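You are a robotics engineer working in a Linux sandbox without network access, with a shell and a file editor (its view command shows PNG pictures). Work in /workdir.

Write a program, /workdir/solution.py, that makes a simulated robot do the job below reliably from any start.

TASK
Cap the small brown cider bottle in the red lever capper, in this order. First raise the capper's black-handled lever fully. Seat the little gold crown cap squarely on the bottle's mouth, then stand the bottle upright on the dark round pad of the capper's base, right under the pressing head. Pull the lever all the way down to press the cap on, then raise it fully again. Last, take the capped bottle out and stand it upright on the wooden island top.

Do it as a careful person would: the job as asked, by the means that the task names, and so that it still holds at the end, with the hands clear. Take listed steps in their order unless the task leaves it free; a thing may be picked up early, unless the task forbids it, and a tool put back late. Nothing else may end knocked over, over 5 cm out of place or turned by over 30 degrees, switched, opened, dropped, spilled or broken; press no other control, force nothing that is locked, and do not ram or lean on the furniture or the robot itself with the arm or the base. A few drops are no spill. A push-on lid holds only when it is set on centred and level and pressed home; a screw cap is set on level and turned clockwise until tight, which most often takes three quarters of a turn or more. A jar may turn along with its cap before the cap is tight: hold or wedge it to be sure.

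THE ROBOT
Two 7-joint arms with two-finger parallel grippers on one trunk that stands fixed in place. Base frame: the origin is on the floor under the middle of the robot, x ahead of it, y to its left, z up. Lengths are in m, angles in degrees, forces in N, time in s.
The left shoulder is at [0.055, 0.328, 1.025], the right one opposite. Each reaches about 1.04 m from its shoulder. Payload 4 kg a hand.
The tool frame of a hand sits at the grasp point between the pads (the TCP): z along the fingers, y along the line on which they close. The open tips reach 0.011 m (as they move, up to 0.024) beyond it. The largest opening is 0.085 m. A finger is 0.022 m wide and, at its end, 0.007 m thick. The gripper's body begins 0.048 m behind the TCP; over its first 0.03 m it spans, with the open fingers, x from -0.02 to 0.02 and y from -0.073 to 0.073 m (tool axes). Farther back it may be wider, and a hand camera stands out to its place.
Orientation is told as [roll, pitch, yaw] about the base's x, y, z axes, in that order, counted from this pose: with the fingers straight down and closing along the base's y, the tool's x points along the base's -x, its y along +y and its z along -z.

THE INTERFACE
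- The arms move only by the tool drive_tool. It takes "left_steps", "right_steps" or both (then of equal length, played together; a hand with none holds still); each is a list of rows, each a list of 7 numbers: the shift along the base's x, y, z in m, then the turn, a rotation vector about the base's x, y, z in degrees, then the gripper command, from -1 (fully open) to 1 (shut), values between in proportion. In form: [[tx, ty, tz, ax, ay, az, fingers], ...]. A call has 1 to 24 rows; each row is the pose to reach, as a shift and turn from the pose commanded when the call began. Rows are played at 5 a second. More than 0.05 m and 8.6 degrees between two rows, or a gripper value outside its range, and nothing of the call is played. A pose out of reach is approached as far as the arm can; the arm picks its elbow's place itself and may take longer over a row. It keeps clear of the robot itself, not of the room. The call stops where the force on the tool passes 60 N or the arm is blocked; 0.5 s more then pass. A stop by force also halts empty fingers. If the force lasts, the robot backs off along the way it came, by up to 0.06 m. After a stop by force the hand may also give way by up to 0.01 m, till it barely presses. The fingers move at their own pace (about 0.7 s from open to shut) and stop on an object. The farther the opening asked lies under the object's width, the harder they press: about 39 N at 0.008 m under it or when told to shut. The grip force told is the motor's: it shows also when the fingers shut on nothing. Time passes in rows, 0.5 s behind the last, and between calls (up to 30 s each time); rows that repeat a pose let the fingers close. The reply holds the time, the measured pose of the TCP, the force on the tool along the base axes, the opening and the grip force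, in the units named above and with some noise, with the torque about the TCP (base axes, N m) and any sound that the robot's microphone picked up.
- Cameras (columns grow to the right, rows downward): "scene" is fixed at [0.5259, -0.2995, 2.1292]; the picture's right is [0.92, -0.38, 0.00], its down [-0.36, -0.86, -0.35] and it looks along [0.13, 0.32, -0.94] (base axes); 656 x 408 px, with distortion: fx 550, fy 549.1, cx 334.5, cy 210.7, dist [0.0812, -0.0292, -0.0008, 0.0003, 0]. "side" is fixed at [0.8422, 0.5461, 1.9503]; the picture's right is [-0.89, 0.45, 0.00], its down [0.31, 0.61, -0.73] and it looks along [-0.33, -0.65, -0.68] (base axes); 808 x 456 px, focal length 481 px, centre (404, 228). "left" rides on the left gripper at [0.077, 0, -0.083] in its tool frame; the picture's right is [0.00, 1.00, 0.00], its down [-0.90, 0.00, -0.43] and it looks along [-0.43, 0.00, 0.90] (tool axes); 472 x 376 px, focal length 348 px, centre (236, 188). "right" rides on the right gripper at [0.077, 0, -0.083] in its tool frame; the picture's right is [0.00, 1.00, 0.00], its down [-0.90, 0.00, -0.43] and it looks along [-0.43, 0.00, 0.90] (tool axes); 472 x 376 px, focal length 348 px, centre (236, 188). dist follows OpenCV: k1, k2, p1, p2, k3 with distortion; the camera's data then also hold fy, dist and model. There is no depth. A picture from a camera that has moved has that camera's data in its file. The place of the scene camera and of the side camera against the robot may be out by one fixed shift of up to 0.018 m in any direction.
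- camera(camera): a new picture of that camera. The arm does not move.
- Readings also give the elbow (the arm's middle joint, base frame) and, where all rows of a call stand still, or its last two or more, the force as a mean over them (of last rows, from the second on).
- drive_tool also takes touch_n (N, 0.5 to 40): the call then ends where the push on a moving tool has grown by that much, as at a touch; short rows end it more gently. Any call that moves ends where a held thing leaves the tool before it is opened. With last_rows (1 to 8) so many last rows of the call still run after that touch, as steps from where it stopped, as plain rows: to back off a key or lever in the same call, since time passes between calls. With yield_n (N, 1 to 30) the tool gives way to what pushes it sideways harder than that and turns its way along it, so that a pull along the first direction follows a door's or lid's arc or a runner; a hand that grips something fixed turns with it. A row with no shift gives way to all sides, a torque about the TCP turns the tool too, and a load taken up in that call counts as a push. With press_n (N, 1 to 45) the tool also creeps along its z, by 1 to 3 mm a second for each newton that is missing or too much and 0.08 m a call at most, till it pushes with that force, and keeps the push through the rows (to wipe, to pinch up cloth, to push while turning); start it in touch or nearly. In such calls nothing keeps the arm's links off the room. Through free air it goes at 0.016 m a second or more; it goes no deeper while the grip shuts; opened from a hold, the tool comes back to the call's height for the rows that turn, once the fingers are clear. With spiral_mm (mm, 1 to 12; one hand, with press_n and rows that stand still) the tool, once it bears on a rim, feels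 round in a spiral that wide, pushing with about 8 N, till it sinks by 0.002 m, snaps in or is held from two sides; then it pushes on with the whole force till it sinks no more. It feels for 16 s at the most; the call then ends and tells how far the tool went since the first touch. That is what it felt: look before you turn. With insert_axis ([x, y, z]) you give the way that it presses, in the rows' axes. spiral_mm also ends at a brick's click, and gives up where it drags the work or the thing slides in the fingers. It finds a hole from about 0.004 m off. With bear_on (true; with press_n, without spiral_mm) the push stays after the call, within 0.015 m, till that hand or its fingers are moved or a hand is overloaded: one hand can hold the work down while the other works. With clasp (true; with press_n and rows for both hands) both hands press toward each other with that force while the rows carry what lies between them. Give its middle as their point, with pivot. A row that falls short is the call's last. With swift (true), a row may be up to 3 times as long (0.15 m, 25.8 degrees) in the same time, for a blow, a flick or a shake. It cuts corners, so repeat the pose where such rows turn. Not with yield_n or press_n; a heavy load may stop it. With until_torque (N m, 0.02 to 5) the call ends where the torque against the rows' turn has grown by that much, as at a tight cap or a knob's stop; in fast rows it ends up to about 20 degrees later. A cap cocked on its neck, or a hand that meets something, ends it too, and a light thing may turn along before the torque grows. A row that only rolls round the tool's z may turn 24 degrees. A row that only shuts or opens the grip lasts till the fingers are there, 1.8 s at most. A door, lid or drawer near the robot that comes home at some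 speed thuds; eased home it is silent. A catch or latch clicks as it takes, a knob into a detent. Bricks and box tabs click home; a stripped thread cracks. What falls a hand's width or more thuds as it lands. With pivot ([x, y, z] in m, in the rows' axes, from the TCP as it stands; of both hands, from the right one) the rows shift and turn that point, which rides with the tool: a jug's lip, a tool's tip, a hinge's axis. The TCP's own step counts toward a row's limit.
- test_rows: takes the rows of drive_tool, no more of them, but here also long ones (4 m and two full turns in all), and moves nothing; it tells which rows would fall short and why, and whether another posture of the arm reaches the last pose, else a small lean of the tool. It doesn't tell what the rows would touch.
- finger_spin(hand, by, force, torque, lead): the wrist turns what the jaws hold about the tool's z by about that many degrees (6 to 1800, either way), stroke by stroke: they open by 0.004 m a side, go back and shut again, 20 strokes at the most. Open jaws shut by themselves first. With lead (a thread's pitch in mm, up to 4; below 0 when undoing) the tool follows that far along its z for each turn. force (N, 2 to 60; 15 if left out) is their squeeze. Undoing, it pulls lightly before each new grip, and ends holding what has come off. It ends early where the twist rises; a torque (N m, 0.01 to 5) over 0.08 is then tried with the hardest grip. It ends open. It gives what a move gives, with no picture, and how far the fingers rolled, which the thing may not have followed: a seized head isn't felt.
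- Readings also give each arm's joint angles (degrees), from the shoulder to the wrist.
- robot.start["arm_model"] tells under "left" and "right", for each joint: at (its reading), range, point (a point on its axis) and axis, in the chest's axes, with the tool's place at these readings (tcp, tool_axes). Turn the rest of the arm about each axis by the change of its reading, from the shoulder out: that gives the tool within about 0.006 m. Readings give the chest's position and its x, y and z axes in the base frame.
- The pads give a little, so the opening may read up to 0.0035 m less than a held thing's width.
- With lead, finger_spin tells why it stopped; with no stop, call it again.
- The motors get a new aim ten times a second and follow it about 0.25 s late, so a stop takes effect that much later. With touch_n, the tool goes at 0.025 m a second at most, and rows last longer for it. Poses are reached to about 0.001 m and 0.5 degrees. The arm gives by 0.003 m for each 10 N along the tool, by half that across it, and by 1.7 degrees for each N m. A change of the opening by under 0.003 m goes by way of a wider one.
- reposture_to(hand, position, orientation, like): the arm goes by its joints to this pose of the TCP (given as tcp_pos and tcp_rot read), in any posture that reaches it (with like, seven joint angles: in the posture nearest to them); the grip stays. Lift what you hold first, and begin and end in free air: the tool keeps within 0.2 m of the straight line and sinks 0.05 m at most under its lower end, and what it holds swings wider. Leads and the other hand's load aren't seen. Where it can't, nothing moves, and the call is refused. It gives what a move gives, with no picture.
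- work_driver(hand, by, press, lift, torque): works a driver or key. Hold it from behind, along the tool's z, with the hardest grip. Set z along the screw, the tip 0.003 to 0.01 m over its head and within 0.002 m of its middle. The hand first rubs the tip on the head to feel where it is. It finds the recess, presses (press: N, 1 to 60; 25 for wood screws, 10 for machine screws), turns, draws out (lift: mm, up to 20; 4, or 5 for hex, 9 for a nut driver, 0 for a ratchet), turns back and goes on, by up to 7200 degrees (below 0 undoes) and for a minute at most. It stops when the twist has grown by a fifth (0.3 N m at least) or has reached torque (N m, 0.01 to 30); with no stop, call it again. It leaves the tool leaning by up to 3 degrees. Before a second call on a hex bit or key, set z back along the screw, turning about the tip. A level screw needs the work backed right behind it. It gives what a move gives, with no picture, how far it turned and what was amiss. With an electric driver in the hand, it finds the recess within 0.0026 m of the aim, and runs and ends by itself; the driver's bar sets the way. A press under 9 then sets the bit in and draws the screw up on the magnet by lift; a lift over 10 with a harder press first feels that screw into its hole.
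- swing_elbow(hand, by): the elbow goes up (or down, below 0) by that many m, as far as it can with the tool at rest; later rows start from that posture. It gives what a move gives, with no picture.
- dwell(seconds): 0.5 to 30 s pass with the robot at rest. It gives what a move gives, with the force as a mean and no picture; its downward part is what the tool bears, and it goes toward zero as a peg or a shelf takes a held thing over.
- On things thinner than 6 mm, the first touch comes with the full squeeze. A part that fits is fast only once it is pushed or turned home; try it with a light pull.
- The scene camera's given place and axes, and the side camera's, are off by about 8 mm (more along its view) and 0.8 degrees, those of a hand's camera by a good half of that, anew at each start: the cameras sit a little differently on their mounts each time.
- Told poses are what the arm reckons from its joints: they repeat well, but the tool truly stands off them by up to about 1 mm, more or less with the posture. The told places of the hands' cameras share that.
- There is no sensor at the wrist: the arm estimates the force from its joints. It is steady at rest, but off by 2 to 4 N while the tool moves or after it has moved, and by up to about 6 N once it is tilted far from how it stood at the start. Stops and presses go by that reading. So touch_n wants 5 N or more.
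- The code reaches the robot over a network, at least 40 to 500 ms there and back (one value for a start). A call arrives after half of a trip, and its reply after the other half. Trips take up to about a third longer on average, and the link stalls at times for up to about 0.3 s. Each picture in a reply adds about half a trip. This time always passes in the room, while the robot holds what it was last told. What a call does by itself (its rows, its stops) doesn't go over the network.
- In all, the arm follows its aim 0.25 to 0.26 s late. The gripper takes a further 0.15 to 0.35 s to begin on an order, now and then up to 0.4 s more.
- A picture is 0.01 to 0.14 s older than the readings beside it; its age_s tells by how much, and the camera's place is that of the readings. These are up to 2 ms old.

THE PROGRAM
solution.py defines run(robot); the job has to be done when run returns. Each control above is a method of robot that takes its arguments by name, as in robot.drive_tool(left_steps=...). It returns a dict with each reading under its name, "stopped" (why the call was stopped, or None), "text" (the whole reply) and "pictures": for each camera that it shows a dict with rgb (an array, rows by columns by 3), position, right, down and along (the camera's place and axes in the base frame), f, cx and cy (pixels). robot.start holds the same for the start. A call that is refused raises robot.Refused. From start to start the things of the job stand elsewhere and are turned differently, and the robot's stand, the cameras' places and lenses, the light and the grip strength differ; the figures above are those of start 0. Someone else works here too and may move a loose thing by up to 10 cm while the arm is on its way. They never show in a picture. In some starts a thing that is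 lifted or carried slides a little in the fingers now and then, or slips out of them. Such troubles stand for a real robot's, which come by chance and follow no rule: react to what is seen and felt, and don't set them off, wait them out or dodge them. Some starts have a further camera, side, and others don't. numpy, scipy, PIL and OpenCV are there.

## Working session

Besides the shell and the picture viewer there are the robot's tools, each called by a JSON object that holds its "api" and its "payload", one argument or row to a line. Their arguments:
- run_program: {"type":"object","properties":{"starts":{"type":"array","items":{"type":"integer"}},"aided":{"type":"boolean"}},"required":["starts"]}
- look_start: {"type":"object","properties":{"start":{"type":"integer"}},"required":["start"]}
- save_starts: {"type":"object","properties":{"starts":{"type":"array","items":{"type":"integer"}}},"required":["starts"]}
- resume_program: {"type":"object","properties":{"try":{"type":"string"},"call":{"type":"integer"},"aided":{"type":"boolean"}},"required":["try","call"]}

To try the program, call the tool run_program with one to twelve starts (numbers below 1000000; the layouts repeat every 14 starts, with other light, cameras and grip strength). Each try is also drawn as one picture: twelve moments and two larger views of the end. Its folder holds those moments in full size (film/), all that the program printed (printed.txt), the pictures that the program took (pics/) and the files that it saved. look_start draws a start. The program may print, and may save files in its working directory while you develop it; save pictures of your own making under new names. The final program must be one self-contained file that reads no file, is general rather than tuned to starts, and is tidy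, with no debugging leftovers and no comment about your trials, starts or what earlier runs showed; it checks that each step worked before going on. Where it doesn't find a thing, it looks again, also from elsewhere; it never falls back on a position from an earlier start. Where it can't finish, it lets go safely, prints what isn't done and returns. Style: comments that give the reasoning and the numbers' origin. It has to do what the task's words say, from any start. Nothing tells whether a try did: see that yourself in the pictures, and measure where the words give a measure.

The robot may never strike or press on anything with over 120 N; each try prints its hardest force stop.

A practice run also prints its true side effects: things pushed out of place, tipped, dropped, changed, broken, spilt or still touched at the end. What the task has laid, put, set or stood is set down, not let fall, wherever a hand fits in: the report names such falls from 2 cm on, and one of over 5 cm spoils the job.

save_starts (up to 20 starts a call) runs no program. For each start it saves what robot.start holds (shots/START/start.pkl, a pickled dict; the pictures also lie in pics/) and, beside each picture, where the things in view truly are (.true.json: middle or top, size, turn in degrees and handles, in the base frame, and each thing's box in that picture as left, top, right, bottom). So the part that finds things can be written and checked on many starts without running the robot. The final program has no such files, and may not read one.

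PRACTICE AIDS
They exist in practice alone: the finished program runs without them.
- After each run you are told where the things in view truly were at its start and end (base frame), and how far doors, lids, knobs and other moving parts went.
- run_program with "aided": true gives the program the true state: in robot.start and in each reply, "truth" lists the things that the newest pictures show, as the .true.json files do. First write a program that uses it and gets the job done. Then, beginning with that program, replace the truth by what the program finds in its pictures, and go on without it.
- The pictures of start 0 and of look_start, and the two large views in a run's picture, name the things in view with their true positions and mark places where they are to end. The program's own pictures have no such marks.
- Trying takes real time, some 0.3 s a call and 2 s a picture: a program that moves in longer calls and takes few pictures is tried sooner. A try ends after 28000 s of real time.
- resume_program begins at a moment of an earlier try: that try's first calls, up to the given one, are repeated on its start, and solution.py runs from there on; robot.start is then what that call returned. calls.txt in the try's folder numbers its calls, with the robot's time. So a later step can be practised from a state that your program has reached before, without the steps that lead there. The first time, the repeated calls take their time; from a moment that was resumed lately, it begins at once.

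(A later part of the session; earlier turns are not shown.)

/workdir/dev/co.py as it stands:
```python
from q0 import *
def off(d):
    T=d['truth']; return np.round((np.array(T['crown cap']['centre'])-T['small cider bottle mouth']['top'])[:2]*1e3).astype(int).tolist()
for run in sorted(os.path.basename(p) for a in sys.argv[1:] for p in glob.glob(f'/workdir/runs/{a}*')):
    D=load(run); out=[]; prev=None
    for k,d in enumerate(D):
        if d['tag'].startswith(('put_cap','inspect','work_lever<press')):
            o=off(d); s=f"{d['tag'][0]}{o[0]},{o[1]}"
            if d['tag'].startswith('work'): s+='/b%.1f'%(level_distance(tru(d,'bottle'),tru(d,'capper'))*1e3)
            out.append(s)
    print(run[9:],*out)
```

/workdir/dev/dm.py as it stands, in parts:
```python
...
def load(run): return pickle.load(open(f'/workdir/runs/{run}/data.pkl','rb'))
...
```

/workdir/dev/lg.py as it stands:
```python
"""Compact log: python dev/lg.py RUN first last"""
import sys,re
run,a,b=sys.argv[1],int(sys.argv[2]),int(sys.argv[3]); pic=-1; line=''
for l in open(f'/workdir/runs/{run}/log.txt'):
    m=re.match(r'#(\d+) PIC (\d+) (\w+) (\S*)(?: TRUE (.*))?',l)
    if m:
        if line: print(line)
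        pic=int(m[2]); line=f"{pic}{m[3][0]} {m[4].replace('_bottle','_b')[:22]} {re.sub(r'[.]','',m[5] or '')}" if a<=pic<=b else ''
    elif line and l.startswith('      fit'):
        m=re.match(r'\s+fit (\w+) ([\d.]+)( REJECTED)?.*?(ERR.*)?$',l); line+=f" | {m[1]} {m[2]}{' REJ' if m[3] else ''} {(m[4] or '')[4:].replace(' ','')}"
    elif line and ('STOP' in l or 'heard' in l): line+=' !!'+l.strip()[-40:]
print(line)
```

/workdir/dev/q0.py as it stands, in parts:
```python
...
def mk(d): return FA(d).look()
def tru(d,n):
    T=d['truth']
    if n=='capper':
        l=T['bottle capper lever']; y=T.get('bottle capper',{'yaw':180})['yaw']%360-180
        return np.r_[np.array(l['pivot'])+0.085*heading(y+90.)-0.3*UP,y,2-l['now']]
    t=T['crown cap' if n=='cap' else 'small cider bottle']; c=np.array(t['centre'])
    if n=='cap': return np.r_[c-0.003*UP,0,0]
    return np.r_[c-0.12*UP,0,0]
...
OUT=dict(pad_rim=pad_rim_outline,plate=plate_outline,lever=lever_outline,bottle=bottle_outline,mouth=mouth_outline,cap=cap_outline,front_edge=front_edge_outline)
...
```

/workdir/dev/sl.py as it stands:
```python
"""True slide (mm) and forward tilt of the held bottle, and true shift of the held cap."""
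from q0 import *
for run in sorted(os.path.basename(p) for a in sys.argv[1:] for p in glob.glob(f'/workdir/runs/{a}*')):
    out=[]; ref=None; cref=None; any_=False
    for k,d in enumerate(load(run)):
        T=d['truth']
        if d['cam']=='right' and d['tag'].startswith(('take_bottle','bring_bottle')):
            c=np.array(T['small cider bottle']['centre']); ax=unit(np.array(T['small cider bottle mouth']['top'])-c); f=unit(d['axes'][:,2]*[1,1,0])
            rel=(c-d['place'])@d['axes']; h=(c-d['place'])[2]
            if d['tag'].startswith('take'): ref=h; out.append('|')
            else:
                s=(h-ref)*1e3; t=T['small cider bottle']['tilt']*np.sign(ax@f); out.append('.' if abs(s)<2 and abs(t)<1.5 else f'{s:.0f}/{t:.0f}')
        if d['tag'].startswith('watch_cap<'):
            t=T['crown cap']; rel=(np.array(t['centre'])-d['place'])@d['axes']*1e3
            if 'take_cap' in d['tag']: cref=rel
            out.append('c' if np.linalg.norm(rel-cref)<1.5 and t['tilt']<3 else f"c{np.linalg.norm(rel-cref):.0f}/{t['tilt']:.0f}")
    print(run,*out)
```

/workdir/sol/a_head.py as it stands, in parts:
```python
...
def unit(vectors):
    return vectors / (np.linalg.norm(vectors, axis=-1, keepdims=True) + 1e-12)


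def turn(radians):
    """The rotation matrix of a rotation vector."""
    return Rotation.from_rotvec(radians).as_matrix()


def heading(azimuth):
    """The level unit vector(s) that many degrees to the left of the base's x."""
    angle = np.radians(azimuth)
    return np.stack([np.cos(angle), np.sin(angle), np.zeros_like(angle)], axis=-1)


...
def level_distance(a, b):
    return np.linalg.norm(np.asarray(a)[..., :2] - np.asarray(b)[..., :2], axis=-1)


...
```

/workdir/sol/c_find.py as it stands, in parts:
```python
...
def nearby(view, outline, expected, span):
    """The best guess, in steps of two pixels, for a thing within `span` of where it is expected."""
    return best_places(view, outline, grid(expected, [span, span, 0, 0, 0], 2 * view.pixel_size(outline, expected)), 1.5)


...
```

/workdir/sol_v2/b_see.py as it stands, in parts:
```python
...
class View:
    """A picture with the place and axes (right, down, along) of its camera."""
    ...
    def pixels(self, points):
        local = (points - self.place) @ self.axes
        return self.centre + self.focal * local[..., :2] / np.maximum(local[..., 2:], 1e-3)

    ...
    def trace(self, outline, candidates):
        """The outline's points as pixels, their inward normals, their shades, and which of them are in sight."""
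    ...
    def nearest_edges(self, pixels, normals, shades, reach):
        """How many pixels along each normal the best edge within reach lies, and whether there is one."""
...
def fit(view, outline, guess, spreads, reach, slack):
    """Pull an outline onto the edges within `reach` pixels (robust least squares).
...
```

{"api": "run_program", "payload": {
  "starts": [224,225,226,227,228,229,230,231,232,233,234,235],
  "aided": true
}}

```text
start 224: the program ran to its end; ended at 430 s after 314 calls; force stops 0; side effects: none; picture: runs/019_start224/film.png
truly, at the start (base frame, m): bottle capper lever middle [0.77, -0.033, 1.13], turned to 10.0 degrees (shut -88.0, open 10.0); crown cap middle [0.599, -0.027, 0.863], turned -116.0 degrees; small cider bottle mouth top [0.606, 0.166, 1.1], turned 10.0 degrees; small cider bottle middle [0.606, 0.166, 0.98], turned 10.0 degrees; bottle capper bottle stand top [0.77, -0.11, 0.88], turned -180.0 degrees; bottling island top [0.6, 0.0, 0.86], turned 90.0 degrees
truly, at the end (base frame, m): bottle capper lever middle [0.77, -0.188, 1.325], turned to -88.0 degrees (shut -88.0, open 10.0); crown cap middle [0.606, 0.17, 1.103], turned -115.0 degrees; small cider bottle mouth top [0.606, 0.17, 1.1], turned -1.0 degrees; small cider bottle middle [0.606, 0.17, 0.98], turned -1.0 degrees; bottle capper bottle stand top [0.77, -0.11, 0.88], turned -180.0 degrees; bottling island top [0.6, 0.0, 0.86], turned 90.0 degrees
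truly, parts that move: bottle capper lever turns from -88 (shut) to 10 (open) degrees: 10 at the start, -88 to 10 on the way, -88 at the end; cider vat tap turns from 0 (shut) to 60 (open) degrees: 0 at the start, 0 to 0 on the way, 0 at the end; bottling island middle top drawer slides from 0 (shut) to 190 (open) mm: 0 at the start, 0 to 0 on the way, 0 at the end; cider vat lid turns from 0 (shut) to 100 (open) degrees: -0 at the start, -0 to -0 on the way, -0 at the end; bottling island right top drawer slides from 0 (shut) to 190 (open) mm: -0 at the start, -0 to -0 on the way, -0 at the end; bottling island middle middle drawer slides from 0 (shut) to 190 (open) mm: 0 at the start, 0 to 0 on the way, 0 at the end; cherry stoner plunger slides from 0 (shut) to 62 (open) mm: -0 at the start, -0 to -0 on the way, -0 at the end
FAULT off6

start 225: the program ran to its end; ended at 273 s after 194 calls; force stops 0; side effects: none; picture: runs/019_start225/film.png
truly, at the start (base frame, m): bottle capper lever middle [0.765, -0.033, 1.13], turned to 10.0 degrees (shut -88.0, open 10.0); crown cap middle [0.564, -0.013, 0.863], turned 150.0 degrees; small cider bottle mouth top [0.587, 0.242, 1.1], turned 86.0 degrees; small cider bottle middle [0.587, 0.242, 0.98], turned 86.0 degrees; bottle capper bottle stand top [0.765, -0.11, 0.88], turned -180.0 degrees; bottling island top [0.6, 0.0, 0.86], turned 90.0 degrees
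truly, at the end (base frame, m): bottle capper lever middle [0.765, -0.188, 1.325], turned to -88.0 degrees (shut -88.0, open 10.0); crown cap middle [0.606, 0.244, 1.103], turned 179.0 degrees; small cider bottle mouth top [0.606, 0.244, 1.1], turned 86.0 degrees; small cider bottle middle [0.606, 0.244, 0.98], turned 86.0 degrees; bottle capper bottle stand top [0.765, -0.11, 0.88], turned -180.0 degrees; bottling island top [0.6, 0.0, 0.86], turned 90.0 degrees
truly, parts that move: bottle capper lever turns from -88 (shut) to 10 (open) degrees: 10 at the start, -88 to 10 on the way, -88 at the end; cider vat tap turns from 0 (shut) to 60 (open) degrees: 0 at the start, 0 to 0 on the way, 0 at the end; bottling island middle top drawer slides from 0 (shut) to 190 (open) mm: 0 at the start, 0 to 0 on the way, 0 at the end; cider vat lid turns from 0 (shut) to 100 (open) degrees: -0 at the start, -0 to -0 on the way, -0 at the end; bottling island right top drawer slides from 0 (shut) to 190 (open) mm: -0 at the start, -0 to -0 on the way, -0 at the end; bottling island middle middle drawer slides from 0 (shut) to 190 (open) mm: 0 at the start, 0 to 0 on the way, 0 at the end; bottling island left top drawer slides from 0 (shut) to 190 (open) mm: 0 at the start, 0 to 0 on the way, 0 at the end
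FAULT drop_low
Looking again: the cap is not in the fingers.

start 226: the program ran to its end; ended at 135 s after 85 calls; force stops 0; side effects: crown cap on the floor; crown cap was dropped, not set down; picture: runs/019_start226/film.png
truly, at the start (base frame, m): bottle capper lever middle [0.73, -0.067, 1.13], turned to 10.0 degrees (shut -88.0, open 10.0); crown cap middle [0.555, 0.019, 0.863], turned 104.0 degrees; small cider bottle mouth top [0.572, 0.194, 1.1], turned 91.0 degrees; small cider bottle middle [0.572, 0.194, 0.98], turned 91.0 degrees; bottle capper bottle stand top [0.73, -0.144, 0.88], turned -180.0 degrees; bottling island top [0.6, 0.0, 0.86], turned 90.0 degrees
truly, at the end (base frame, m): bottle capper lever middle [0.73, -0.222, 1.325], turned to -88.0 degrees (shut -88.0, open 10.0); crown cap middle [0.384, 0.285, 0.003], turned 17.0 degrees; small cider bottle mouth top [0.572, 0.194, 1.1], turned 91.0 degrees; small cider bottle middle [0.572, 0.194, 0.98], turned 91.0 degrees; bottle capper bottle stand top [0.73, -0.144, 0.88], turned -180.0 degrees; bottling island top [0.6, 0.0, 0.86], turned 90.0 degrees
truly, parts that move: bottle capper lever turns from -88 (shut) to 10 (open) degrees: 10 at the start, -88 to 10 on the way, -88 at the end; cider vat tap turns from 0 (shut) to 60 (open) degrees: 0 at the start, 0 to 0 on the way, 0 at the end; bottling island middle top drawer slides from 0 (shut) to 190 (open) mm: 0 at the start, 0 to 0 on the way, 0 at the end; cider vat lid turns from 0 (shut) to 100 (open) degrees: -0 at the start, -0 to -0 on the way, -0 at the end; bottling island middle middle drawer slides from 0 (shut) to 190 (open) mm: 0 at the start, 0 to 0 on the way, 0 at the end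; bottling island right top drawer slides from 0 (shut) to 190 (open) mm: -0 at the start, -0 to -0 on the way, -0 at the end
FAULT drop_high
Looking again: the cap is not in the fingers.
Stopped: a free spot for the bottle can't be found.  Not done: seating the cap, pressing the cap on, standing the capped bottle on the island.

start 227: the program ran to its end; ended at 265 s after 203 calls; force stops 0; side effects: none; picture: runs/019_start227/film.png
truly, at the start (base frame, m): bottle capper lever middle [0.802, -0.033, 1.13], turned to 10.0 degrees (shut -88.0, open 10.0); crown cap middle [0.619, 0.015, 0.863], turned -151.0 degrees; small cider bottle mouth top [0.578, 0.247, 1.1], turned -179.0 degrees; small cider bottle middle [0.578, 0.247, 0.98], turned -179.0 degrees; bottle capper bottle stand top [0.802, -0.11, 0.88], turned -180.0 degrees; bottling island top [0.6, 0.0, 0.86], turned 90.0 degrees
truly, at the end (base frame, m): bottle capper lever middle [0.802, -0.188, 1.325], turned to -88.0 degrees (shut -88.0, open 10.0); crown cap middle [0.608, 0.248, 1.103], turned -141.0 degrees; small cider bottle mouth top [0.608, 0.249, 1.1], turned 179.0 degrees; small cider bottle middle [0.608, 0.249, 0.98], turned 179.0 degrees; bottle capper bottle stand top [0.802, -0.11, 0.88], turned -180.0 degrees; bottling island top [0.6, 0.0, 0.86], turned 90.0 degrees
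truly, parts that move: bottle capper lever turns from -88 (shut) to 10 (open) degrees: 10 at the start, -88 to 10 on the way, -88 at the end; cider vat tap turns from 0 (shut) to 60 (open) degrees: 0 at the start, 0 to 0 on the way, 0 at the end; bottling island middle top drawer slides from 0 (shut) to 190 (open) mm: 0 at the start, 0 to 0 on the way, 0 at the end; cider vat lid turns from 0 (shut) to 100 (open) degrees: -0 at the start, -0 to -0 on the way, -0 at the end; bottling island right top drawer slides from 0 (shut) to 190 (open) mm: -0 at the start, -0 to -0 on the way, -0 at the end; bottling island middle middle drawer slides from 0 (shut) to 190 (open) mm: 0 at the start, 0 to 0 on the way, 0 at the end; bottling island left top drawer slides from 0 (shut) to 190 (open) mm: 0 at the start, 0 to 0 on the way, 0 at the end; cherry stoner stone drawer slides from 0 (shut) to 75 (open) mm: 0 at the start, 0 to 0 on the way, 0 at the end
Looking again: the cap is not between the fingers.
FAULT bottle_before
Looking again: the bottle's mouth is not where it was.

start 228: the program ran to its end; ended at 250 s after 206 calls; force stops 0; side effects: none; picture: runs/019_start228/film.png
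truly, at the start (base frame, m): bottle capper lever middle [0.73, -0.085, 1.13], turned to 10.0 degrees (shut -88.0, open 10.0); crown cap middle [0.621, -0.078, 0.863], turned -90.0 degrees; small cider bottle mouth top [0.585, 0.186, 1.1], turned 32.0 degrees; small cider bottle middle [0.585, 0.186, 0.98], turned 32.0 degrees; bottle capper bottle stand top [0.73, -0.162, 0.88], turned -180.0 degrees; bottling island top [0.6, 0.0, 0.86], turned 90.0 degrees
truly, at the end (base frame, m): bottle capper lever middle [0.73, -0.24, 1.325], turned to -88.0 degrees (shut -88.0, open 10.0); crown cap middle [0.609, 0.186, 1.103], turned -81.0 degrees; small cider bottle mouth top [0.609, 0.187, 1.1], turned 34.0 degrees; small cider bottle middle [0.609, 0.187, 0.98], turned 34.0 degrees; bottle capper bottle stand top [0.73, -0.162, 0.88], turned 180.0 degrees; bottling island top [0.6, 0.0, 0.86], turned 90.0 degrees
truly, parts that move: bottle capper lever turns from -88 (shut) to 10 (open) degrees: 10 at the start, -88 to 10 on the way, -88 at the end; cider vat tap turns from 0 (shut) to 60 (open) degrees: 0 at the start, 0 to 0 on the way, 0 at the end; bottling island middle top drawer slides from 0 (shut) to 190 (open) mm: 0 at the start, 0 to 0 on the way, 0 at the end; cider vat lid turns from 0 (shut) to 100 (open) degrees: -0 at the start, -0 to -0 on the way, -0 at the end; bottling island right top drawer slides from 0 (shut) to 190 (open) mm: -0 at the start, -0 to -0 on the way, -0 at the end; bottling island middle middle drawer slides from 0 (shut) to 190 (open) mm: 0 at the start, 0 to 0 on the way, 0 at the end; cherry stoner stone drawer slides from 0 (shut) to 75 (open) mm: 0 at the start, 0 to 0 on the way, 0 at the end
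FAULT bottle_after
Looking again: the bottle does not stand where it should.

start 229: the program ran to its end; ended at 844 s after 471 calls; force stops 0; side effects: crown cap tipped; picture: runs/019_start229/film.png
truly, at the start (base frame, m): bottle capper lever middle [0.818, -0.083, 1.13], turned to 10.0 degrees (shut -88.0, open 10.0); crown cap middle [0.577, -0.102, 0.863], turned -66.0 degrees; small cider bottle mouth top [0.589, 0.131, 1.1], turned -63.0 degrees; small cider bottle middle [0.589, 0.131, 0.98], turned -63.0 degrees; bottle capper bottle stand top [0.818, -0.16, 0.88], turned -180.0 degrees; bottling island top [0.6, -0.05, 0.86], turned 90.0 degrees
truly, at the end (base frame, m): bottle capper lever middle [0.818, -0.238, 1.325], turned to -88.0 degrees (shut -88.0, open 10.0); crown cap middle [0.725, 0.12, 0.863], turned -39.0 degrees; small cider bottle mouth top [0.606, 0.283, 1.1], turned -57.0 degrees; small cider bottle middle [0.606, 0.283, 0.98], turned -57.0 degrees; bottle capper bottle stand top [0.818, -0.16, 0.88], turned 180.0 degrees; bottling island top [0.6, -0.05, 0.86], turned 90.0 degrees
truly, parts that move: bottle capper lever turns from -88 (shut) to 10 (open) degrees: 10 at the start, -88 to 10 on the way, -88 at the end; cider vat tap turns from 0 (shut) to 60 (open) degrees: 0 at the start, 0 to 0 on the way, 0 at the end; bottling island middle top drawer slides from 0 (shut) to 190 (open) mm: 0 at the start, 0 to 0 on the way, 0 at the end; cider vat lid turns from 0 (shut) to 100 (open) degrees: -0 at the start, -0 to -0 on the way, -0 at the end; bottling island middle middle drawer slides from 0 (shut) to 190 (open) mm: 0 at the start, 0 to 0 on the way, 0 at the end; bottling island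 right top drawer slides from 0 (shut) to 190 (open) mm: -0 at the start, -0 to -0 on the way, -0 at the end; cherry stoner plunger slides from 0 (shut) to 62 (open) mm: -0 at the start, -0 to -0 on the way, -0 at the end; cherry stoner stone drawer slides from 0 (shut) to 75 (open) mm: 0 at the start, 0 to 0 on the way, 0 at the end
FAULT tilt
Looking again: the cap is not where it was.
Looking again: the cap is not where it was.
Looking again: the cap is not where it was.
Looking again: the cap is not where it was.
Looking again: the cap is not where it was.
Looking again: the cap is not where it was.
Looking again: the cap is not where it was.
Looking again: the cap is not where it was.
Looking again: the cap is not where it was.
Looking again: the cap is not where it was.
Stopped: the cap is not where it was.  Not done: seating the cap, pressing the cap on, standing the capped bottle on the island.

start 230: the program ran to its end; ended at 280 s after 197 calls; force stops 0; side effects: none; picture: runs/019_start230/film.png
truly, at the start (base frame, m): bottle capper lever middle [0.73, -0.024, 1.13], turned to 10.0 degrees (shut -88.0, open 10.0); crown cap middle [0.605, 0.065, 0.863], turned 73.0 degrees; small cider bottle mouth top [0.65, 0.266, 1.1], turned 15.0 degrees; small cider bottle middle [0.65, 0.266, 0.98], turned 15.0 degrees; bottle capper bottle stand top [0.73, -0.101, 0.88], turned -180.0 degrees; bottling island top [0.6, 0.05, 0.86], turned 90.0 degrees
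truly, at the end (base frame, m): bottle capper lever middle [0.73, -0.179, 1.325], turned to -88.0 degrees (shut -88.0, open 10.0); crown cap middle [0.602, 0.066, 0.863], turned 90.0 degrees; small cider bottle mouth top [0.65, 0.266, 1.1], turned 15.0 degrees; small cider bottle middle [0.65, 0.266, 0.98], turned 15.0 degrees; bottle capper bottle stand top [0.73, -0.101, 0.88], turned -180.0 degrees; bottling island top [0.6, 0.05, 0.86], turned 90.0 degrees
truly, parts that move: bottle capper lever turns from -88 (shut) to 10 (open) degrees: 10 at the start, -88 to 10 on the way, -88 at the end; cider vat tap turns from 0 (shut) to 60 (open) degrees: 0 at the start, 0 to 0 on the way, 0 at the end; bottling island middle top drawer slides from 0 (shut) to 190 (open) mm: 0 at the start, 0 to 0 on the way, 0 at the end; cider vat lid turns from 0 (shut) to 100 (open) degrees: -0 at the start, -0 to -0 on the way, -0 at the end; bottling island middle middle drawer slides from 0 (shut) to 190 (open) mm: 0 at the start, 0 to 0 on the way, 0 at the end; bottling island right top drawer slides from 0 (shut) to 190 (open) mm: -0 at the start, -0 to -0 on the way, -0 at the end
Looking again: the bottle's mouth is not where it was.
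Looking again: the bottle's mouth is not where it was.
Looking again: the bottle's mouth is not where it was.
Looking again: the bottle's mouth is not where it was.
Looking again: the bottle's mouth is not where it was.
Looking again: the bottle's mouth is not where it was.
Looking again: the bottle's mouth is not where it was.
Looking again: the bottle's mouth is not where it was.
Looking again: the bottle's mouth is not where it was.
Looking again: the bottle's mouth is not where it was.
Stopped: the bottle's mouth is not where it was.  Not done: seating the cap, pressing the cap on, standing the capped bottle on the island.

start 231: the program ran to its end; ended at 275 s after 168 calls; force stops 0; side effects: none; picture: runs/019_start231/film.png
truly, at the start (base frame, m): bottle capper lever middle [0.862, 0.017, 1.13], turned to 10.0 degrees (shut -88.0, open 10.0); crown cap middle [0.644, 0.012, 0.863], turned 21.0 degrees; small cider bottle mouth top [0.645, 0.265, 1.1], turned -114.0 degrees; small cider bottle middle [0.645, 0.265, 0.98], turned -114.0 degrees; bottle capper bottle stand top [0.862, -0.06, 0.88], turned -180.0 degrees; bottling island top [0.65, 0.05, 0.86], turned 90.0 degrees
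truly, at the end (base frame, m): bottle capper lever middle [0.862, -0.138, 1.325], turned to -88.0 degrees (shut -88.0, open 10.0); crown cap middle [0.657, 0.266, 1.103], turned 31.0 degrees; small cider bottle mouth top [0.657, 0.265, 1.1], turned -115.0 degrees; small cider bottle middle [0.657, 0.265, 0.98], turned -115.0 degrees; bottle capper bottle stand top [0.862, -0.06, 0.88], turned -180.0 degrees; bottling island top [0.65, 0.05, 0.86], turned 90.0 degrees
truly, parts that move: bottle capper lever turns from -88 (shut) to 10 (open) degrees: 10 at the start, -88 to 10 on the way, -88 at the end; cider vat tap turns from 0 (shut) to 60 (open) degrees: 0 at the start, 0 to 0 on the way, 0 at the end; bottling island middle top drawer slides from 0 (shut) to 190 (open) mm: 0 at the start, 0 to 0 on the way, 0 at the end; cider vat lid turns from 0 (shut) to 100 (open) degrees: -0 at the start, -0 to -0 on the way, -0 at the end; bottling island right top drawer slides from 0 (shut) to 190 (open) mm: -0 at the start, -0 to -0 on the way, -0 at the end; cherry stoner stone drawer slides from 0 (shut) to 75 (open) mm: 0 at the start, 0 to 0 on the way, 0 at the end; cherry stoner plunger slides from 0 (shut) to 62 (open) mm: -0 at the start, -0 to -0 on the way, -0 at the end; bottling island middle middle drawer slides from 0 (shut) to 190 (open) mm: 0 at the start, 0 to 0 on the way, 0 at the end
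FAULT bare

start 232: the program ran to its end; ended at 215 s after 169 calls; force stops 0; side effects: none; picture: runs/019_start232/film.png
truly, at the start (base frame, m): bottle capper lever middle [0.767, -0.033, 1.13], turned to 10.0 degrees (shut -88.0, open 10.0); crown cap middle [0.564, -0.035, 0.863], turned -65.0 degrees; small cider bottle mouth top [0.596, 0.182, 1.1], turned -47.0 degrees; small cider bottle middle [0.596, 0.182, 0.98], turned -47.0 degrees; bottle capper bottle stand top [0.767, -0.11, 0.88], turned -180.0 degrees; bottling island top [0.6, 0.0, 0.86], turned 90.0 degrees
truly, at the end (base frame, m): bottle capper lever middle [0.767, -0.188, 1.325], turned to -88.0 degrees (shut -88.0, open 10.0); crown cap middle [0.604, 0.185, 1.103], turned -50.0 degrees; small cider bottle mouth top [0.607, 0.186, 1.1], turned -47.0 degrees; small cider bottle middle [0.607, 0.186, 0.98], turned -47.0 degrees; bottle capper bottle stand top [0.767, -0.11, 0.88], turned -180.0 degrees; bottling island top [0.6, 0.0, 0.86], turned 90.0 degrees
truly, parts that move: bottle capper lever turns from -88 (shut) to 10 (open) degrees: 10 at the start, -88 to 10 on the way, -88 at the end; cider vat tap turns from 0 (shut) to 60 (open) degrees: 0 at the start, 0 to 0 on the way, 0 at the end; bottling island middle top drawer slides from 0 (shut) to 190 (open) mm: 0 at the start, 0 to 0 on the way, 0 at the end; cider vat lid turns from 0 (shut) to 100 (open) degrees: -0 at the start, -0 to -0 on the way, -0 at the end; bottling island middle middle drawer slides from 0 (shut) to 190 (open) mm: 0 at the start, 0 to 0 on the way, 0 at the end; bottling island right top drawer slides from 0 (shut) to 190 (open) mm: -0 at the start, -0 to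 -0 on the way, -0 at the end; cherry stoner stone drawer slides from 0 (shut) to 75 (open) mm: 0 at the start, 0 to 0 on the way, 0 at the end
FAULT release

start 233: the program ran to its end; ended at 324 s after 256 calls; force stops 0; side effects: none; picture: runs/019_start233/film.png
truly, at the start (base frame, m): bottle capper lever middle [0.678, -0.033, 1.13], turned to 10.0 degrees (shut -88.0, open 10.0); crown cap middle [0.552, -0.003, 0.863], turned -67.0 degrees; small cider bottle mouth top [0.595, 0.257, 1.1], turned 102.0 degrees; small cider bottle middle [0.595, 0.257, 0.98], turned 102.0 degrees; bottle capper bottle stand top [0.678, -0.11, 0.88], turned -180.0 degrees; bottling island top [0.6, 0.0, 0.86], turned 90.0 degrees; cider vat tap middle [0.812, 0.28, 1.055], turned to 0.0 degrees (shut 0.0, open 60.0)
truly, at the end (base frame, m): bottle capper lever middle [0.678, -0.188, 1.325], turned to -88.0 degrees (shut -88.0, open 10.0); crown cap middle [0.606, 0.264, 1.103], turned -112.0 degrees; small cider bottle mouth top [0.604, 0.263, 1.1], turned 34.0 degrees; small cider bottle middle [0.604, 0.263, 0.98], turned 34.0 degrees; bottle capper bottle stand top [0.678, -0.11, 0.88], turned -180.0 degrees; bottling island top [0.6, 0.0, 0.86], turned 90.0 degrees
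truly, parts that move: bottle capper lever turns from -88 (shut) to 10 (open) degrees: 10 at the start, -88 to 10 on the way, -88 at the end; cider vat tap turns from 0 (shut) to 60 (open) degrees: 0 at the start, 0 to 0 on the way, 0 at the end; bottling island middle top drawer slides from 0 (shut) to 190 (open) mm: 0 at the start, 0 to 0 on the way, 0 at the end; cider vat lid turns from 0 (shut) to 100 (open) degrees: -0 at the start, -0 to -0 on the way, -0 at the end; bottling island right top drawer slides from 0 (shut) to 190 (open) mm: -0 at the start, -0 to -0 on the way, -0 at the end; bottling island middle middle drawer slides from 0 (shut) to 190 (open) mm: 0 at the start, 0 to 0 on the way, 0 at the end; bottling island left top drawer slides from 0 (shut) to 190 (open) mm: 0 at the start, 0 to 0 on the way, 0 at the end; honey extractor honey gate turns from 0 (shut) to 70 (open) degrees: 0 at the start, 0 to 0 on the way, 0 at the end
FAULT capper
Looking again: the capper has been moved.
Looking again: the bottle is not where it was.
Looking again: the bottle is not where it was.

start 234: the program ran to its end; ended at 258 s after 229 calls; force stops 0; side effects: none; picture: runs/019_start234/film.png
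truly, at the start (base frame, m): bottle capper lever middle [0.73, -0.145, 1.13], turned to 10.0 degrees (shut -88.0, open 10.0); crown cap middle [0.63, -0.107, 0.863], turned 84.0 degrees; small cider bottle mouth top [0.631, 0.13, 1.1], turned -45.0 degrees; small cider bottle middle [0.631, 0.13, 0.98], turned -45.0 degrees; bottle capper bottle stand top [0.73, -0.222, 0.88], turned -180.0 degrees; bottling island top [0.6, -0.05, 0.86], turned 90.0 degrees; bottle capper middle [0.73, -0.152, 1.017], turned -180.0 degrees
truly, at the end (base frame, m): bottle capper lever middle [0.73, -0.3, 1.325], turned to -88.0 degrees (shut -88.0, open 10.0); crown cap middle [0.606, 0.136, 1.103], turned 98.0 degrees; small cider bottle mouth top [0.606, 0.136, 1.1], turned -44.0 degrees; small cider bottle middle [0.606, 0.136, 0.98], turned -44.0 degrees; bottle capper bottle stand top [0.73, -0.222, 0.88], turned -180.0 degrees
truly, parts that move: bottle capper lever turns from -88 (shut) to 10 (open) degrees: 10 at the start, -88 to 10 on the way, -88 at the end; cider vat tap turns from 0 (shut) to 60 (open) degrees: 0 at the start, 0 to 0 on the way, 0 at the end; bottling island middle top drawer slides from 0 (shut) to 190 (open) mm: 0 at the start, 0 to 0 on the way, 0 at the end; cider vat lid turns from 0 (shut) to 100 (open) degrees: -0 at the start, -0 to -0 on the way, -0 at the end; bottling island right top drawer slides from 0 (shut) to 190 (open) mm: -0 at the start, -0 to -0 on the way, -0 at the end; cherry stoner stone drawer slides from 0 (shut) to 75 (open) mm: 0 at the start, 0 to 0 on the way, 0 at the end; bottling island middle middle drawer slides from 0 (shut) to 190 (open) mm: 0 at the start, 0 to 0 on the way, 0 at the end
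FAULT off10

start 235: the program ran to its end; ended at 259 s after 196 calls; force stops 0; side effects: none; picture: runs/019_start235/film.png
truly, at the start (base frame, m): bottle capper lever middle [0.697, -0.033, 1.13], turned to 10.0 degrees (shut -88.0, open 10.0); crown cap middle [0.548, -0.03, 0.863], turned 145.0 degrees; small cider bottle mouth top [0.593, 0.256, 1.1], turned -102.0 degrees; small cider bottle middle [0.593, 0.256, 0.98], turned -102.0 degrees; bottle capper bottle stand top [0.697, -0.11, 0.88], turned -180.0 degrees; bottling island top [0.6, 0.0, 0.86], turned 90.0 degrees
truly, at the end (base frame, m): bottle capper lever middle [0.697, -0.188, 1.325], turned to -88.0 degrees (shut -88.0, open 10.0); crown cap middle [0.607, 0.259, 1.103], turned 173.0 degrees; small cider bottle mouth top [0.607, 0.258, 1.1], turned -105.0 degrees; small cider bottle middle [0.607, 0.258, 0.98], turned -105.0 degrees; bottle capper bottle stand top [0.697, -0.11, 0.88], turned 180.0 degrees; bottling island top [0.6, 0.0, 0.86], turned 90.0 degrees
truly, parts that move: bottle capper lever turns from -88 (shut) to 10 (open) degrees: 10 at the start, -88 to 10 on the way, -88 at the end; cider vat tap turns from 0 (shut) to 60 (open) degrees: 0 at the start, 0 to 0 on the way, 0 at the end; bottling island middle top drawer slides from 0 (shut) to 190 (open) mm: 0 at the start, 0 to 0 on the way, 0 at the end; cider vat lid turns from 0 (shut) to 100 (open) degrees: -0 at the start, -0 to -0 on the way, -0 at the end; bottling island left top drawer slides from 0 (shut) to 190 (open) mm: 0 at the start, 0 to 0 on the way, 0 at the end; bottling island right top drawer slides from 0 (shut) to 190 (open) mm: -0 at the start, -0 to -0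 on the way, -0 at the end
FAULT pad8
```

```bash
cd /workdir; python dev/lg.py 019_start233 19 48 | cut -c1-150; grep -n "heard\|STOP" runs/019*/log.txt | cut -c1-100; python dev/lg.py 019_start224 17 30 | cut -c1-150; python dev/co.py 2>/dev/null; cd dev; python co.py 019_start224; python sl.py 019
```

```text
19r inspect_b<carry_b b[595 257 860] 0 c[ 595  257 1100] 0 | bottle 0.88 [-0.8,-4.2,4.7] | cap 0.88 [-0.3,-4.0,3.8]
20r look_at_b<carry_b b[595 257 860] 0 c[ 595  257 1100] 0 | bottle 0.68 [1.8,-2.7,4.7]
21r look_at_b<carry_b b[595 257 860] 0 c[ 595  257 1100] 0 | bottle 0.70 [1.8,-3.1,4.7]
22r take_b<carry_b b[595 257 860] 0 c[ 595  257 1100] 0 | bottle 0.79 [3.7,-1.3,4.7]
23r bring_b<g b[594 255 876] 0 c[ 593  257 1116] 0 | bottle 0.67 [2.1,0,0]slide-31.0
24l straighten_b<bring_b b[595 255 908] 0 c[ 594  257 1148] 0 | bottle 0.89 [-0.7,0,0]
25l straighten_b<put_b b[595 255 908] 0 c[ 594  257 1148] 0 | bottle 0.88 [-0.7,0,0]
26r bring_b<g b[607 175 908] 0 c[ 606  176 1148] 0 | bottle 0.88 [2.2,0,0]slide-0.0
27r bring_b<g b[620  94 908] 0 c[ 619   96 1148] 0 | bottle 0.89 [2.0,0,0]slide0.4
28r bring_b<g b[634  14 907] 0 c[ 634   16 1147] 0 | bottle 0.74 [2.7,0,0]slide0.9
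29r bring_b<g b[647 -67 908] 0 c[ 648  -65 1148] 0 | bottle 0.89 [2.6,0,0]slide0.7
30l locate_capper<watch_ca b[647 -67 908] 0 c[ 648  -65 1148] 0 | plate 0.90 [1.5,2.5,4.7]
31l stand_b_nearby<leave_b b[647 -67 908] 0 c[ 648  -65 1148] 0 !!each, approached as far as the arm can']
32r locate_capper<survey b[602 210 860] 0 c[ 604  212 1100] 0 | plate 0.90 [-0.6,-1.6,4.7]
33l <lambda><survey b[602 210 860] 0 c[ 604  212 1100] 0 | bottle 0.91 [-0.8,5.0,4.7]
34r inspect_b<carry_b b[602 210 860] 0 c[ 604  212 1100] 0 | bottle 0.77 [-0.8,-5.2,4.7] | cap 0.92 [-0.8,-5.5,3.7]
35r look_at_b<carry_b b[602 210 860] 0 c[ 604  212 1100] 0 | bottle 0.43 REJ [3.0,-0.2,4.7]
36r locate_capper<survey b[602 210 860] 0 c[ 604  212 1100] 0 | plate 0.96 [0.1,-0.9,4.7]
37l <lambda><survey b[602 210 860] 0 c[ 604  212 1100] 0 | bottle 0.93 [-0.7,4.6,4.7]
38r inspect_b<carry_b b[602 210 860] 0 c[ 604  212 1100] 0 | bottle 0.75 [-2.4,-4.0,4.7] | cap 0.88 [-0.9,-3.7,3.1]
39r look_at_b<carry_b b[602 210 860] 0 c[ 604  212 1100] 0 | bottle 0.43 REJ [3.1,-0.9,4.7]
40r locate_capper<survey b[602 210 860] 0 c[ 604  212 1100] 0 | plate 0.96 [-0.7,-1.1,4.7]
41l <lambda><survey b[602 210 860] 0 c[ 604  212 1100] 0 | bottle 0.93 [-0.8,3.7,4.7]
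42r inspect_b<carry_b b[602 210 860] 0 c[ 604  212 1100] 0 | bottle 0.79 [-1.1,-4.7,4.7] | cap 0.98 [-0.6,-4.7,3.7]
43r look_at_b<carry_b b[602 210 860] 0 c[ 604  212 1100] 0 | bottle 0.62 [2.3,-2.3,4.7]
44r look_at_b<carry_b b[602 210 860] 0 c[ 604  212 1100] 0 | bottle 0.77 [4.6,0.9,4.7]
45r take_b<carry_b b[602 210 860] 0 c[ 604  212 1100] 0 | bottle 0.75 [3.2,-1.6,4.7]
46r bring_b<g b[603 210 905] 0 c[ 605  212 1145] 0 | bottle 0.96 [1.6,0,0]slide-3.1
47l straighten_b<put_b b[603 210 905] 0 c[ 605  212 1145] 0 | bottle 1.00 [-0.6,0,0]
48r bring_b<g b[609 135 905] 0 c[ 611  136 1145] 0 | bottle 0.96 [2.4,0,0]slide-2.6

runs/019_start226/log.txt:64:#48 t76 l _wc<g                            [0.5309 0.2043 1.1836] F [1.
runs/019_start229/log.txt:113:#82 t135 r _bb<g                            [0.6308 0.0607 1.0391] F [
runs/019_start233/log.txt:142:   STOP None ['right hand out of reach, approached as far as the arm c
17l watch_cap<g b[606 166 860] 0 c[ 606  166 1111] 1 | cap 0.85 [0.2,-0.1,-0.9]
18l put_cap<g b[606 166 860] 0 c[ 610  170 1100] 0 | cap 0.88 [-0.2,0.3,-0.8]
19l take_cap<seat_cap b[606 166 860] 0 c[ 610  170 1100] 0 | cap 0.92 [0.2,0.3,-0.6]
20l take_cap<seat_cap b[606 166 860] 0 c[ 610  170 1100] 0 | cap 0.90 [-0.0,0.1,-0.9]
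21l take_cap<seat_cap b[606 166 860] 0 c[ 610  170 1100] 0 | cap 0.77 [0.1,0.0,-1.6]
22l watch_cap<g b[606 166 860] 0 c[ 610  170 1120] 0 | cap 0.76 [-0.0,0.2,-1.9]
23l watch_cap<g b[606 166 860] 0 c[ 572  173 1157] 0 | cap 0.90 [0.3,-0.5,-0.5] | mouth 0.98 [0.8,0.1,0.0]
24l watch_cap<g b[606 166 860] 0 c[ 572  173 1116] 0 | cap 0.86 [0.4,0.1,-0.8] | mouth 0.96 [0.1,0.4,-0.3]
25l watch_cap<g b[606 166 860] 0 c[ 606  167 1111] 0 | cap 0.83 [0.2,-0.3,-1.2]
26l put_cap<g b[606 166 860] 0 c[ 605  166 1100] 0 | cap 0.81 [0.6,0.2,-0.6]
27r inspect_b<carry_b b[606 166 860] 0 c[ 605  166 1100] 0 | bottle 0.89 [0.0,0.2,0.8] | cap 0.90 [1.1,0.6,0.3]
28r look_at_b<carry_b b[606 166 860] 0 c[ 605  166 1100] 0 | bottle 0.79 [0.5,0.5,0.8]
29r look_at_b<carry_b b[606 166 860] 0 c[ 605  166 1100] 0 | bottle 0.75 [1.1,0.4,0.8]
30r take_b<carry_b b[606 166 860] 0 c[ 605  166 1100] 0 | bottle 0.89 [0.5,-0.4,0.8]

224 p4,4 p-1,0 i-1,0 i1,6 i1,6 i-3,4 p-1,-1 i-1,-1 i-1,0 w-1,0/b1.0 w-1,0/b1.0 i-1,0 i0,0Traceback (most recent call last):
  File "/workdir/dev/sl.py", line 16, in <module>
    out.append('c' if np.linalg.norm(rel-cref)<1.5 and t['tilt']<3 else f"c{np.linalg.norm(rel-cref):.0f}/{t['tilt']:.0f}")
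                                     ~~~^~~~~
TypeError: unsupported operand type(s) for -: 'float' and 'NoneType'
```

```bash
cd /workdir; head -14 runs/019_start233/log.txt | grep fit; cat > dev/q12.py <<'E'
"""True mount error of the right camera, from all pictures with true poses."""
from q0 import *
from scipy.optimize import least_squares
def obs(d):
    out=[]
    for n,s,r,t,l in d['fits']:
        if s<l or r is None: continue
        if n=='plate': t=tru(d,'capper')
        elif n=='lever': t=tru(d,'capper')
        elif n=='pad_rim': t=tru(d,'capper')
        elif n in('bottle','mouth') and d['truth']['small cider bottle']['tilt']==0 and not d['tag'].startswith(('bring','straight')): t=tru(d,'bottle')
        elif n=='cap' and not d['tag'].startswith('watch'): t=tru(d,'cap')
        else: continue
        v=mk(d); px,nm,sh,shown=v.trace(OUT[n],r); off,f=v.nearest_edges(px,nm,sh,2); ok=f&shown
        out.append((d,OUT[n],t,(px+off[:,None]*nm)[ok],nm[ok],ok))
    return out
def solve(D,cam):
    O=[o for d in D if d['cam']==cam and d['tag']!='survey' for o in obs(d)]
    def res(m):
        R=[]
        for d,o,t,p,nm,ok in O:
            v=View.__new__(View); v.focal=d['pic']['f']; v.centre=np.array([d['pic']['cx'],d['pic']['cy']])-.5
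            v.place=d['place']+d['axes']@(d['eye']+m[:3]); v.axes=d['axes']@turn(m[3:])@d['eye_axes']
            q=np.vstack([v.pixels(x) for x,_ in o(t,v.place)])[ok]; R.append(np.sum((q-p)*nm,1))
        return np.concatenate(R)
    r=least_squares(res,np.zeros(6),x_scale=[.001]*3+[.005]*3,loss='soft_l1'); return r.x,np.median(np.abs(r.fun))
if __name__=='__main__':
  np.set_printoptions(precision=2,suppress=True,linewidth=200)
  for run in sorted(os.path.basename(p) for a in sys.argv[1:] for p in glob.glob(f'/workdir/runs/{a}*')):
    D=load(run); z=[r[2]-.86 for d in D for n,s,r,t,l in d['fits'] if n=='plate'][0]; out=[]
    for cam in ('right','left'):
        m,e=solve(D,cam); out+=[cam[0],(m[:3]*1e3).round(1),np.degrees(m[3:]).round(2),round(e,2)]
    print(run[9:],f'z {z*1e3:4.1f}',*out)
E
cd dev; time python q12.py 017 018_start22 019_start23[1-5]
```

```text
      fit finger 0.94 [-3.1, -2.5, -3.3] [-1.1, 0.2, -0.0]
      fit finger 0.98 [-4.4, -3.6, -1.6] [0.3, 0.3, 0.1]
      fit plate 0.94 [677.7, -111.2, 864.7] [-0.2, 0.0] ERR [-0.3, -1.2, 4.7]
      fit front_edge 1.00 [526.5, 88.4, 864.7] [0.0]
203 z  1.0 r [ 0.1 -0.2  0. ] [ 0.11 -0.01 -0.05] 0.6 l [  1.2  -3.4 -21. ] [-1.06  0.98  1.51] 4.18
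205 z  1.3 r [-0.4 -0.   0.6] [-0.03 -0.06  0.01] 0.35 l [-0.3 -0.3 -0.8] [-0.18  0.01  0.05] 0.47
212 z  0.4 r [-0.3 -0.6 -0.1] [-0.1   0.11 -0.15] 0.46 l [ 10.4   3.8 -36.6] [-0.84  1.52  3.87] 3.52
213 z  1.7 r [-0.1 -0.2  0.6] [-0.05 -0.18 -0.17] 0.44 l [-2.3 -3.5  2.1] [-0.45  0.32 -0.29] 1.38
214 z  1.2 r [-0.6 -0.2  0.3] [-0.02  0.   -0.13] 0.41 l [-1.5 -1.7 -0.2] [-0.62  0.37  0.28] 0.62
215 z -0.1 r [ 0.1 -0.1 -0.2] [ 0.14 -0.04 -0.04] 0.48 l [-10.4   5.4  -1.8] [-1.1   2.23  4.41] 3.47
216 z -1.3 r [ 0.2 -0.  -0.1] [ 0.07  0.11 -0.07] 0.44 l [ 0.2 -0.3  0.3] [-0.02  0.    0.09] 0.48
217 z  3.6 r [-0.2 -0.2  0.2] [ 0.01 -0.14 -0.19] 0.5 l [-0.1  0.  -0.8] [-0.26  0.13  0.33] 0.54
220 z  0.2 r [0.8 1.2 0.9] [ 0.12 -0.22  0.15] 0.66 l [-5.3 -1.  -0.8] [-0.89  1.25  2.23] 1.78
221 z  1.5 r [-0.9  0.8  0.7] [-0.08  0.06 -0.01] 0.58 l [ 4.  -0.6 -4.7] [ 0.07 -0.23 -0.06] 0.73
222 z  1.5 r [-0.6 -0.1  0.6] [-0.08  0.04 -0.09] 0.41 l [-0.1 -0.5 -0.2] [-0.05  0.09 -0.27] 0.45
223 z  3.4 r [-0.2 -1.1  0. ] [-0.01 -0.33  0.  ] 0.56 l [-11.7  -6.6   3.4] [-1.28  1.31  0.58] 3.45
224 z  0.8 r [-0.1 -0.3  0.3] [-0.04 -0.03 -0.09] 0.46 l [-0.6 -1.   0.2] [-0.2   0.04 -0.33] 0.57
225 z  1.9 r [ 0.2 -0.6  0.2] [-0.11 -0.11 -0.15] 0.5 l [  1.3   3.7 -16.5] [-0.88  1.25  2.74] 2.58
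226 z  2.0 r [-0.1 -0.2  0. ] [-0.11 -0.1  -0.13] 0.54 l [ 2.  -1.4 -0.7] [ 0.14 -0.23 -0.53] 0.65
227 z -0.9 r [ 0.1 -0.5  0.2] [-0.04  0.04 -0.11] 0.53 l [-6.4 -4.3  0.1] [-1.13  0.97  0.42] 3.63
228 z -1.6 r [ 1.  -1.2 -0. ] [-0.04 -0.01  0.33] 0.63 l [ 1.  -0.2 -0.5] [-0.   -0.16 -0.08] 0.47
229 z  1.9 r [-0.5 -1.5  0.5] [-0.13 -0.03 -0.11] 0.56 l [ 2.1 -0.3 -3. ] [ 0.02 -0.17 -0.16] 0.5
231 z -3.6 r [ 1.9 -0.1  0. ] [ 0.02  0.09 -0.05] 0.88 l [-0.9 -0.6  0.9] [-0.14  0.13 -0.12] 0.81
232 z  0.7 r [0.2 0.4 0.2] [ 0.04 -0.1  -0.04] 0.5 l [ 2.5 -0.2 -3.8] [-0.11 -0.    0.19] 0.58
233 z  4.7 r [ 0.2 -2.9 -0. ] [-0.05 -0.19 -0.19] 0.8 l [-3.9 -2.8 -3.3] [-0.8   0.63  0.6 ] 1.07
234 z  0.5 r [ 0.2 -0.7  0.3] [-0.08 -0.03 -0.15] 0.55 l [ 0.8 -0.3 -0.4] [-0.09 -0.13 -0.19] 0.4
235 z -0.1 r [ 0.2 -0.1 -0.1] [ 0.19  0.13 -0.09] 0.56 l [  0.7  -0.9 -16.7] [-1.24  1.46  1.95] 2.42
real	0m48.012s
user	0m48.257s
sys	0m0.688s
```

```bash
cd /workdir; cat > dev/q13.py <<'E'
from q0 import *
rng=np.random.default_rng(0); R={}
for run in sorted(os.path.basename(p) for a in ('017','018','019_start23') for p in glob.glob(f'/workdir/runs/{a}*')):
    D=load(run)
    for k,d in enumerate(D):
        if d['tag'].startswith(('inspect_bottle','look_at_bottle','take_bottle')) and d['fits'] and (k%2==0 or d['fits'][0][1]<0.7):
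            v=mk(d); t=tru(d,'bottle'); t[2]=d['fits'][0][2][2]; key=d['tag'][:4]+str(round(float(level_distance(t,v.place)),1)); los=unit((t[:3]-v.place)*[1,1,0])
            for neg in (0,1):
                g=t+np.r_[(rng.uniform(0.04,0.08) if neg else 0.005)*heading(rng.uniform(0,360)),0,0]
                if level_distance(g,v.place)<0.06: continue
                G=[g]+nearby(v,bottle_outline,g,0.012)
                for zs,sl in ((0,0.0006),(0,0.001),(0.001,0.0006),(0.002,0.0006)):
                    r,s=max((fit(v,bottle_outline,x,[0.005,0.005,zs,0,0],10,sl) for x in G),key=lambda p:p[1])
                    if neg and level_distance(r,t)<0.012: continue
                    R.setdefault((key,zs,sl),[[],[]])[neg].append((s,(r-t)[:3]@los*1e3))
for k,(p,n) in sorted(R.items()):
    p=np.array(p); n=np.array(n); print(k,len(p),'pos',np.sort(p[:,0])[:4].round(2),'depth sd %.1f max %.1f'%(p[:,1].std(),np.abs(p[:,1]).max()),'neg',np.sort(n[:,0])[-4:].round(2))
E
cd dev; time python q13.py
```

```text
('insp0.2', 0, 0.0006) 50 pos [0.73 0.77 0.77 0.77] depth sd 1.5 max 6.6 neg [0.34 0.35 0.36 0.39]
('insp0.2', 0, 0.001) 50 pos [0.79 0.8  0.82 0.82] depth sd 1.5 max 6.6 neg [0.39 0.39 0.4  0.45]
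('insp0.2', 0.001, 0.0006) 50 pos [0.86 0.86 0.88 0.88] depth sd 1.0 max 4.1 neg [0.34 0.34 0.36 0.36]
('insp0.2', 0.002, 0.0006) 50 pos [0.86 0.89 0.89 0.89] depth sd 1.1 max 5.6 neg [0.33 0.33 0.35 0.4 ]
('look0.1', 0, 0.0006) 53 pos [0.53 0.66 0.66 0.67] depth sd 0.9 max 3.8 neg [0.53 0.53 0.54 0.62]
('look0.1', 0, 0.001) 53 pos [0.63 0.71 0.75 0.75] depth sd 0.9 max 3.8 neg [0.63 0.63 0.63 0.67]
('look0.1', 0.001, 0.0006) 53 pos [0.69 0.73 0.74 0.76] depth sd 0.9 max 2.7 neg [0.59 0.62 0.62 0.7 ]
('look0.1', 0.002, 0.0006) 53 pos [0.69 0.71 0.73 0.74] depth sd 0.9 max 2.7 neg [0.61 0.62 0.64 0.71]
('look0.2', 0, 0.0006) 47 pos [0.43 0.45 0.54 0.59] depth sd 1.5 max 4.6 neg [0.27 0.34 0.43 0.45]
('look0.2', 0, 0.001) 47 pos [0.54 0.66 0.71 0.86] depth sd 1.5 max 4.6 neg [0.36 0.43 0.54 0.54]
('look0.2', 0.001, 0.0006) 47 pos [0.75 0.8  0.84 0.85] depth sd 1.0 max 3.8 neg [0.32 0.34 0.34 0.46]
('look0.2', 0.002, 0.0006) 47 pos [0.75 0.82 0.84 0.85] depth sd 1.1 max 3.8 neg [0.34 0.34 0.38 0.38]
('take0.1', 0, 0.0006) 39 pos [0.57 0.57 0.58 0.61] depth sd 0.6 max 1.5 neg [0.27 0.27 0.29 0.32]
('take0.1', 0, 0.001) 39 pos [0.75 0.76 0.81 0.82] depth sd 0.6 max 1.4 neg [0.31 0.32 0.34 0.36]
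('take0.1', 0.001, 0.0006) 39 pos [0.77 0.83 0.85 0.85] depth sd 0.5 max 1.3 neg [0.3  0.31 0.31 0.4 ]
('take0.1', 0.002, 0.0006) 39 pos [0.8  0.83 0.85 0.86] depth sd 0.5 max 1.3 neg [0.31 0.31 0.31 0.31]
real	0m52.928s
user	0m52.186s
sys	0m0.592s
```

```bash
cd /workdir; ls; ls runs | tr '\n' ' ' | cut -c1-900; echo; ls runs/019_start224; tail -3 runs/019_start224/calls.txt | cut -c1-200; grep -h "fit mouth" runs/01[78]*/log.txt runs/019_start23[1-5]/log.txt | awk '{print $NF}' | tr -d ']' | sort -n | tr '\n' ' '
```

```text
build.sh
dev
log.txt
pics
runs
shots
sol
sol_v1
sol_v2
solution.py
start0
tab.py
002_start0 003_start0 004_start0 005_start0 006_start0 007_start0 008_start0 009_start10 009_start7 009_start9 010_start7 011_start10 011_start7 011_start9 012_start109 012_start119 012_start122 013_start140 013_start141 013_start142 013_start143 013_start144 013_start145 013_start146 013_start149 013_start152 013_start153 014_start154 014_start162 015_start200 015_start201 015_start202 015_start203 015_start204 015_start205 015_start206 015_start207 015_start208 015_start209 015_start210 015_start211 016_start201 016_start203 016_start205 016_start210 017_start203 017_start205 017_start212 017_start213 017_start214 017_start215 017_start216 017_start217 018_start218 018_start219 018_start220 018_start221 018_start222 018_start223 018_start224 018_start225 018_start226 018_start227 018_start228 018_start229 019_start224 019_start225 019_start226 019_start227 019_start228 019_start229 019

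calls.txt
data.pkl
film
film.png
log.txt
pics
printed.txt
solution.py
312 424.7 s camera
313 428.3 s drive_tool
314 429.4 s drive_tool
-1.8 -1.7 -1.5 -1.4 -1.3 -1.3 -1.2 -1.1 -1.0 -1.0 -0.9 -0.5 -0.5 -0.4 -0.4 -0.4 -0.4 -0.3 -0.2 -0.2 -0.1 -0.0 -0.0 -0.0 0.0 0.2 0.2 0.3 0.4 0.4 0.6 0.8 0.8 0.8 0.9 1.0 1.0 1.0 1.1 1.1 1.1 1.2 1.3 1.7 1.8 1.8 1.8 1.9 2.0 2.0 2.3 2.4 
```

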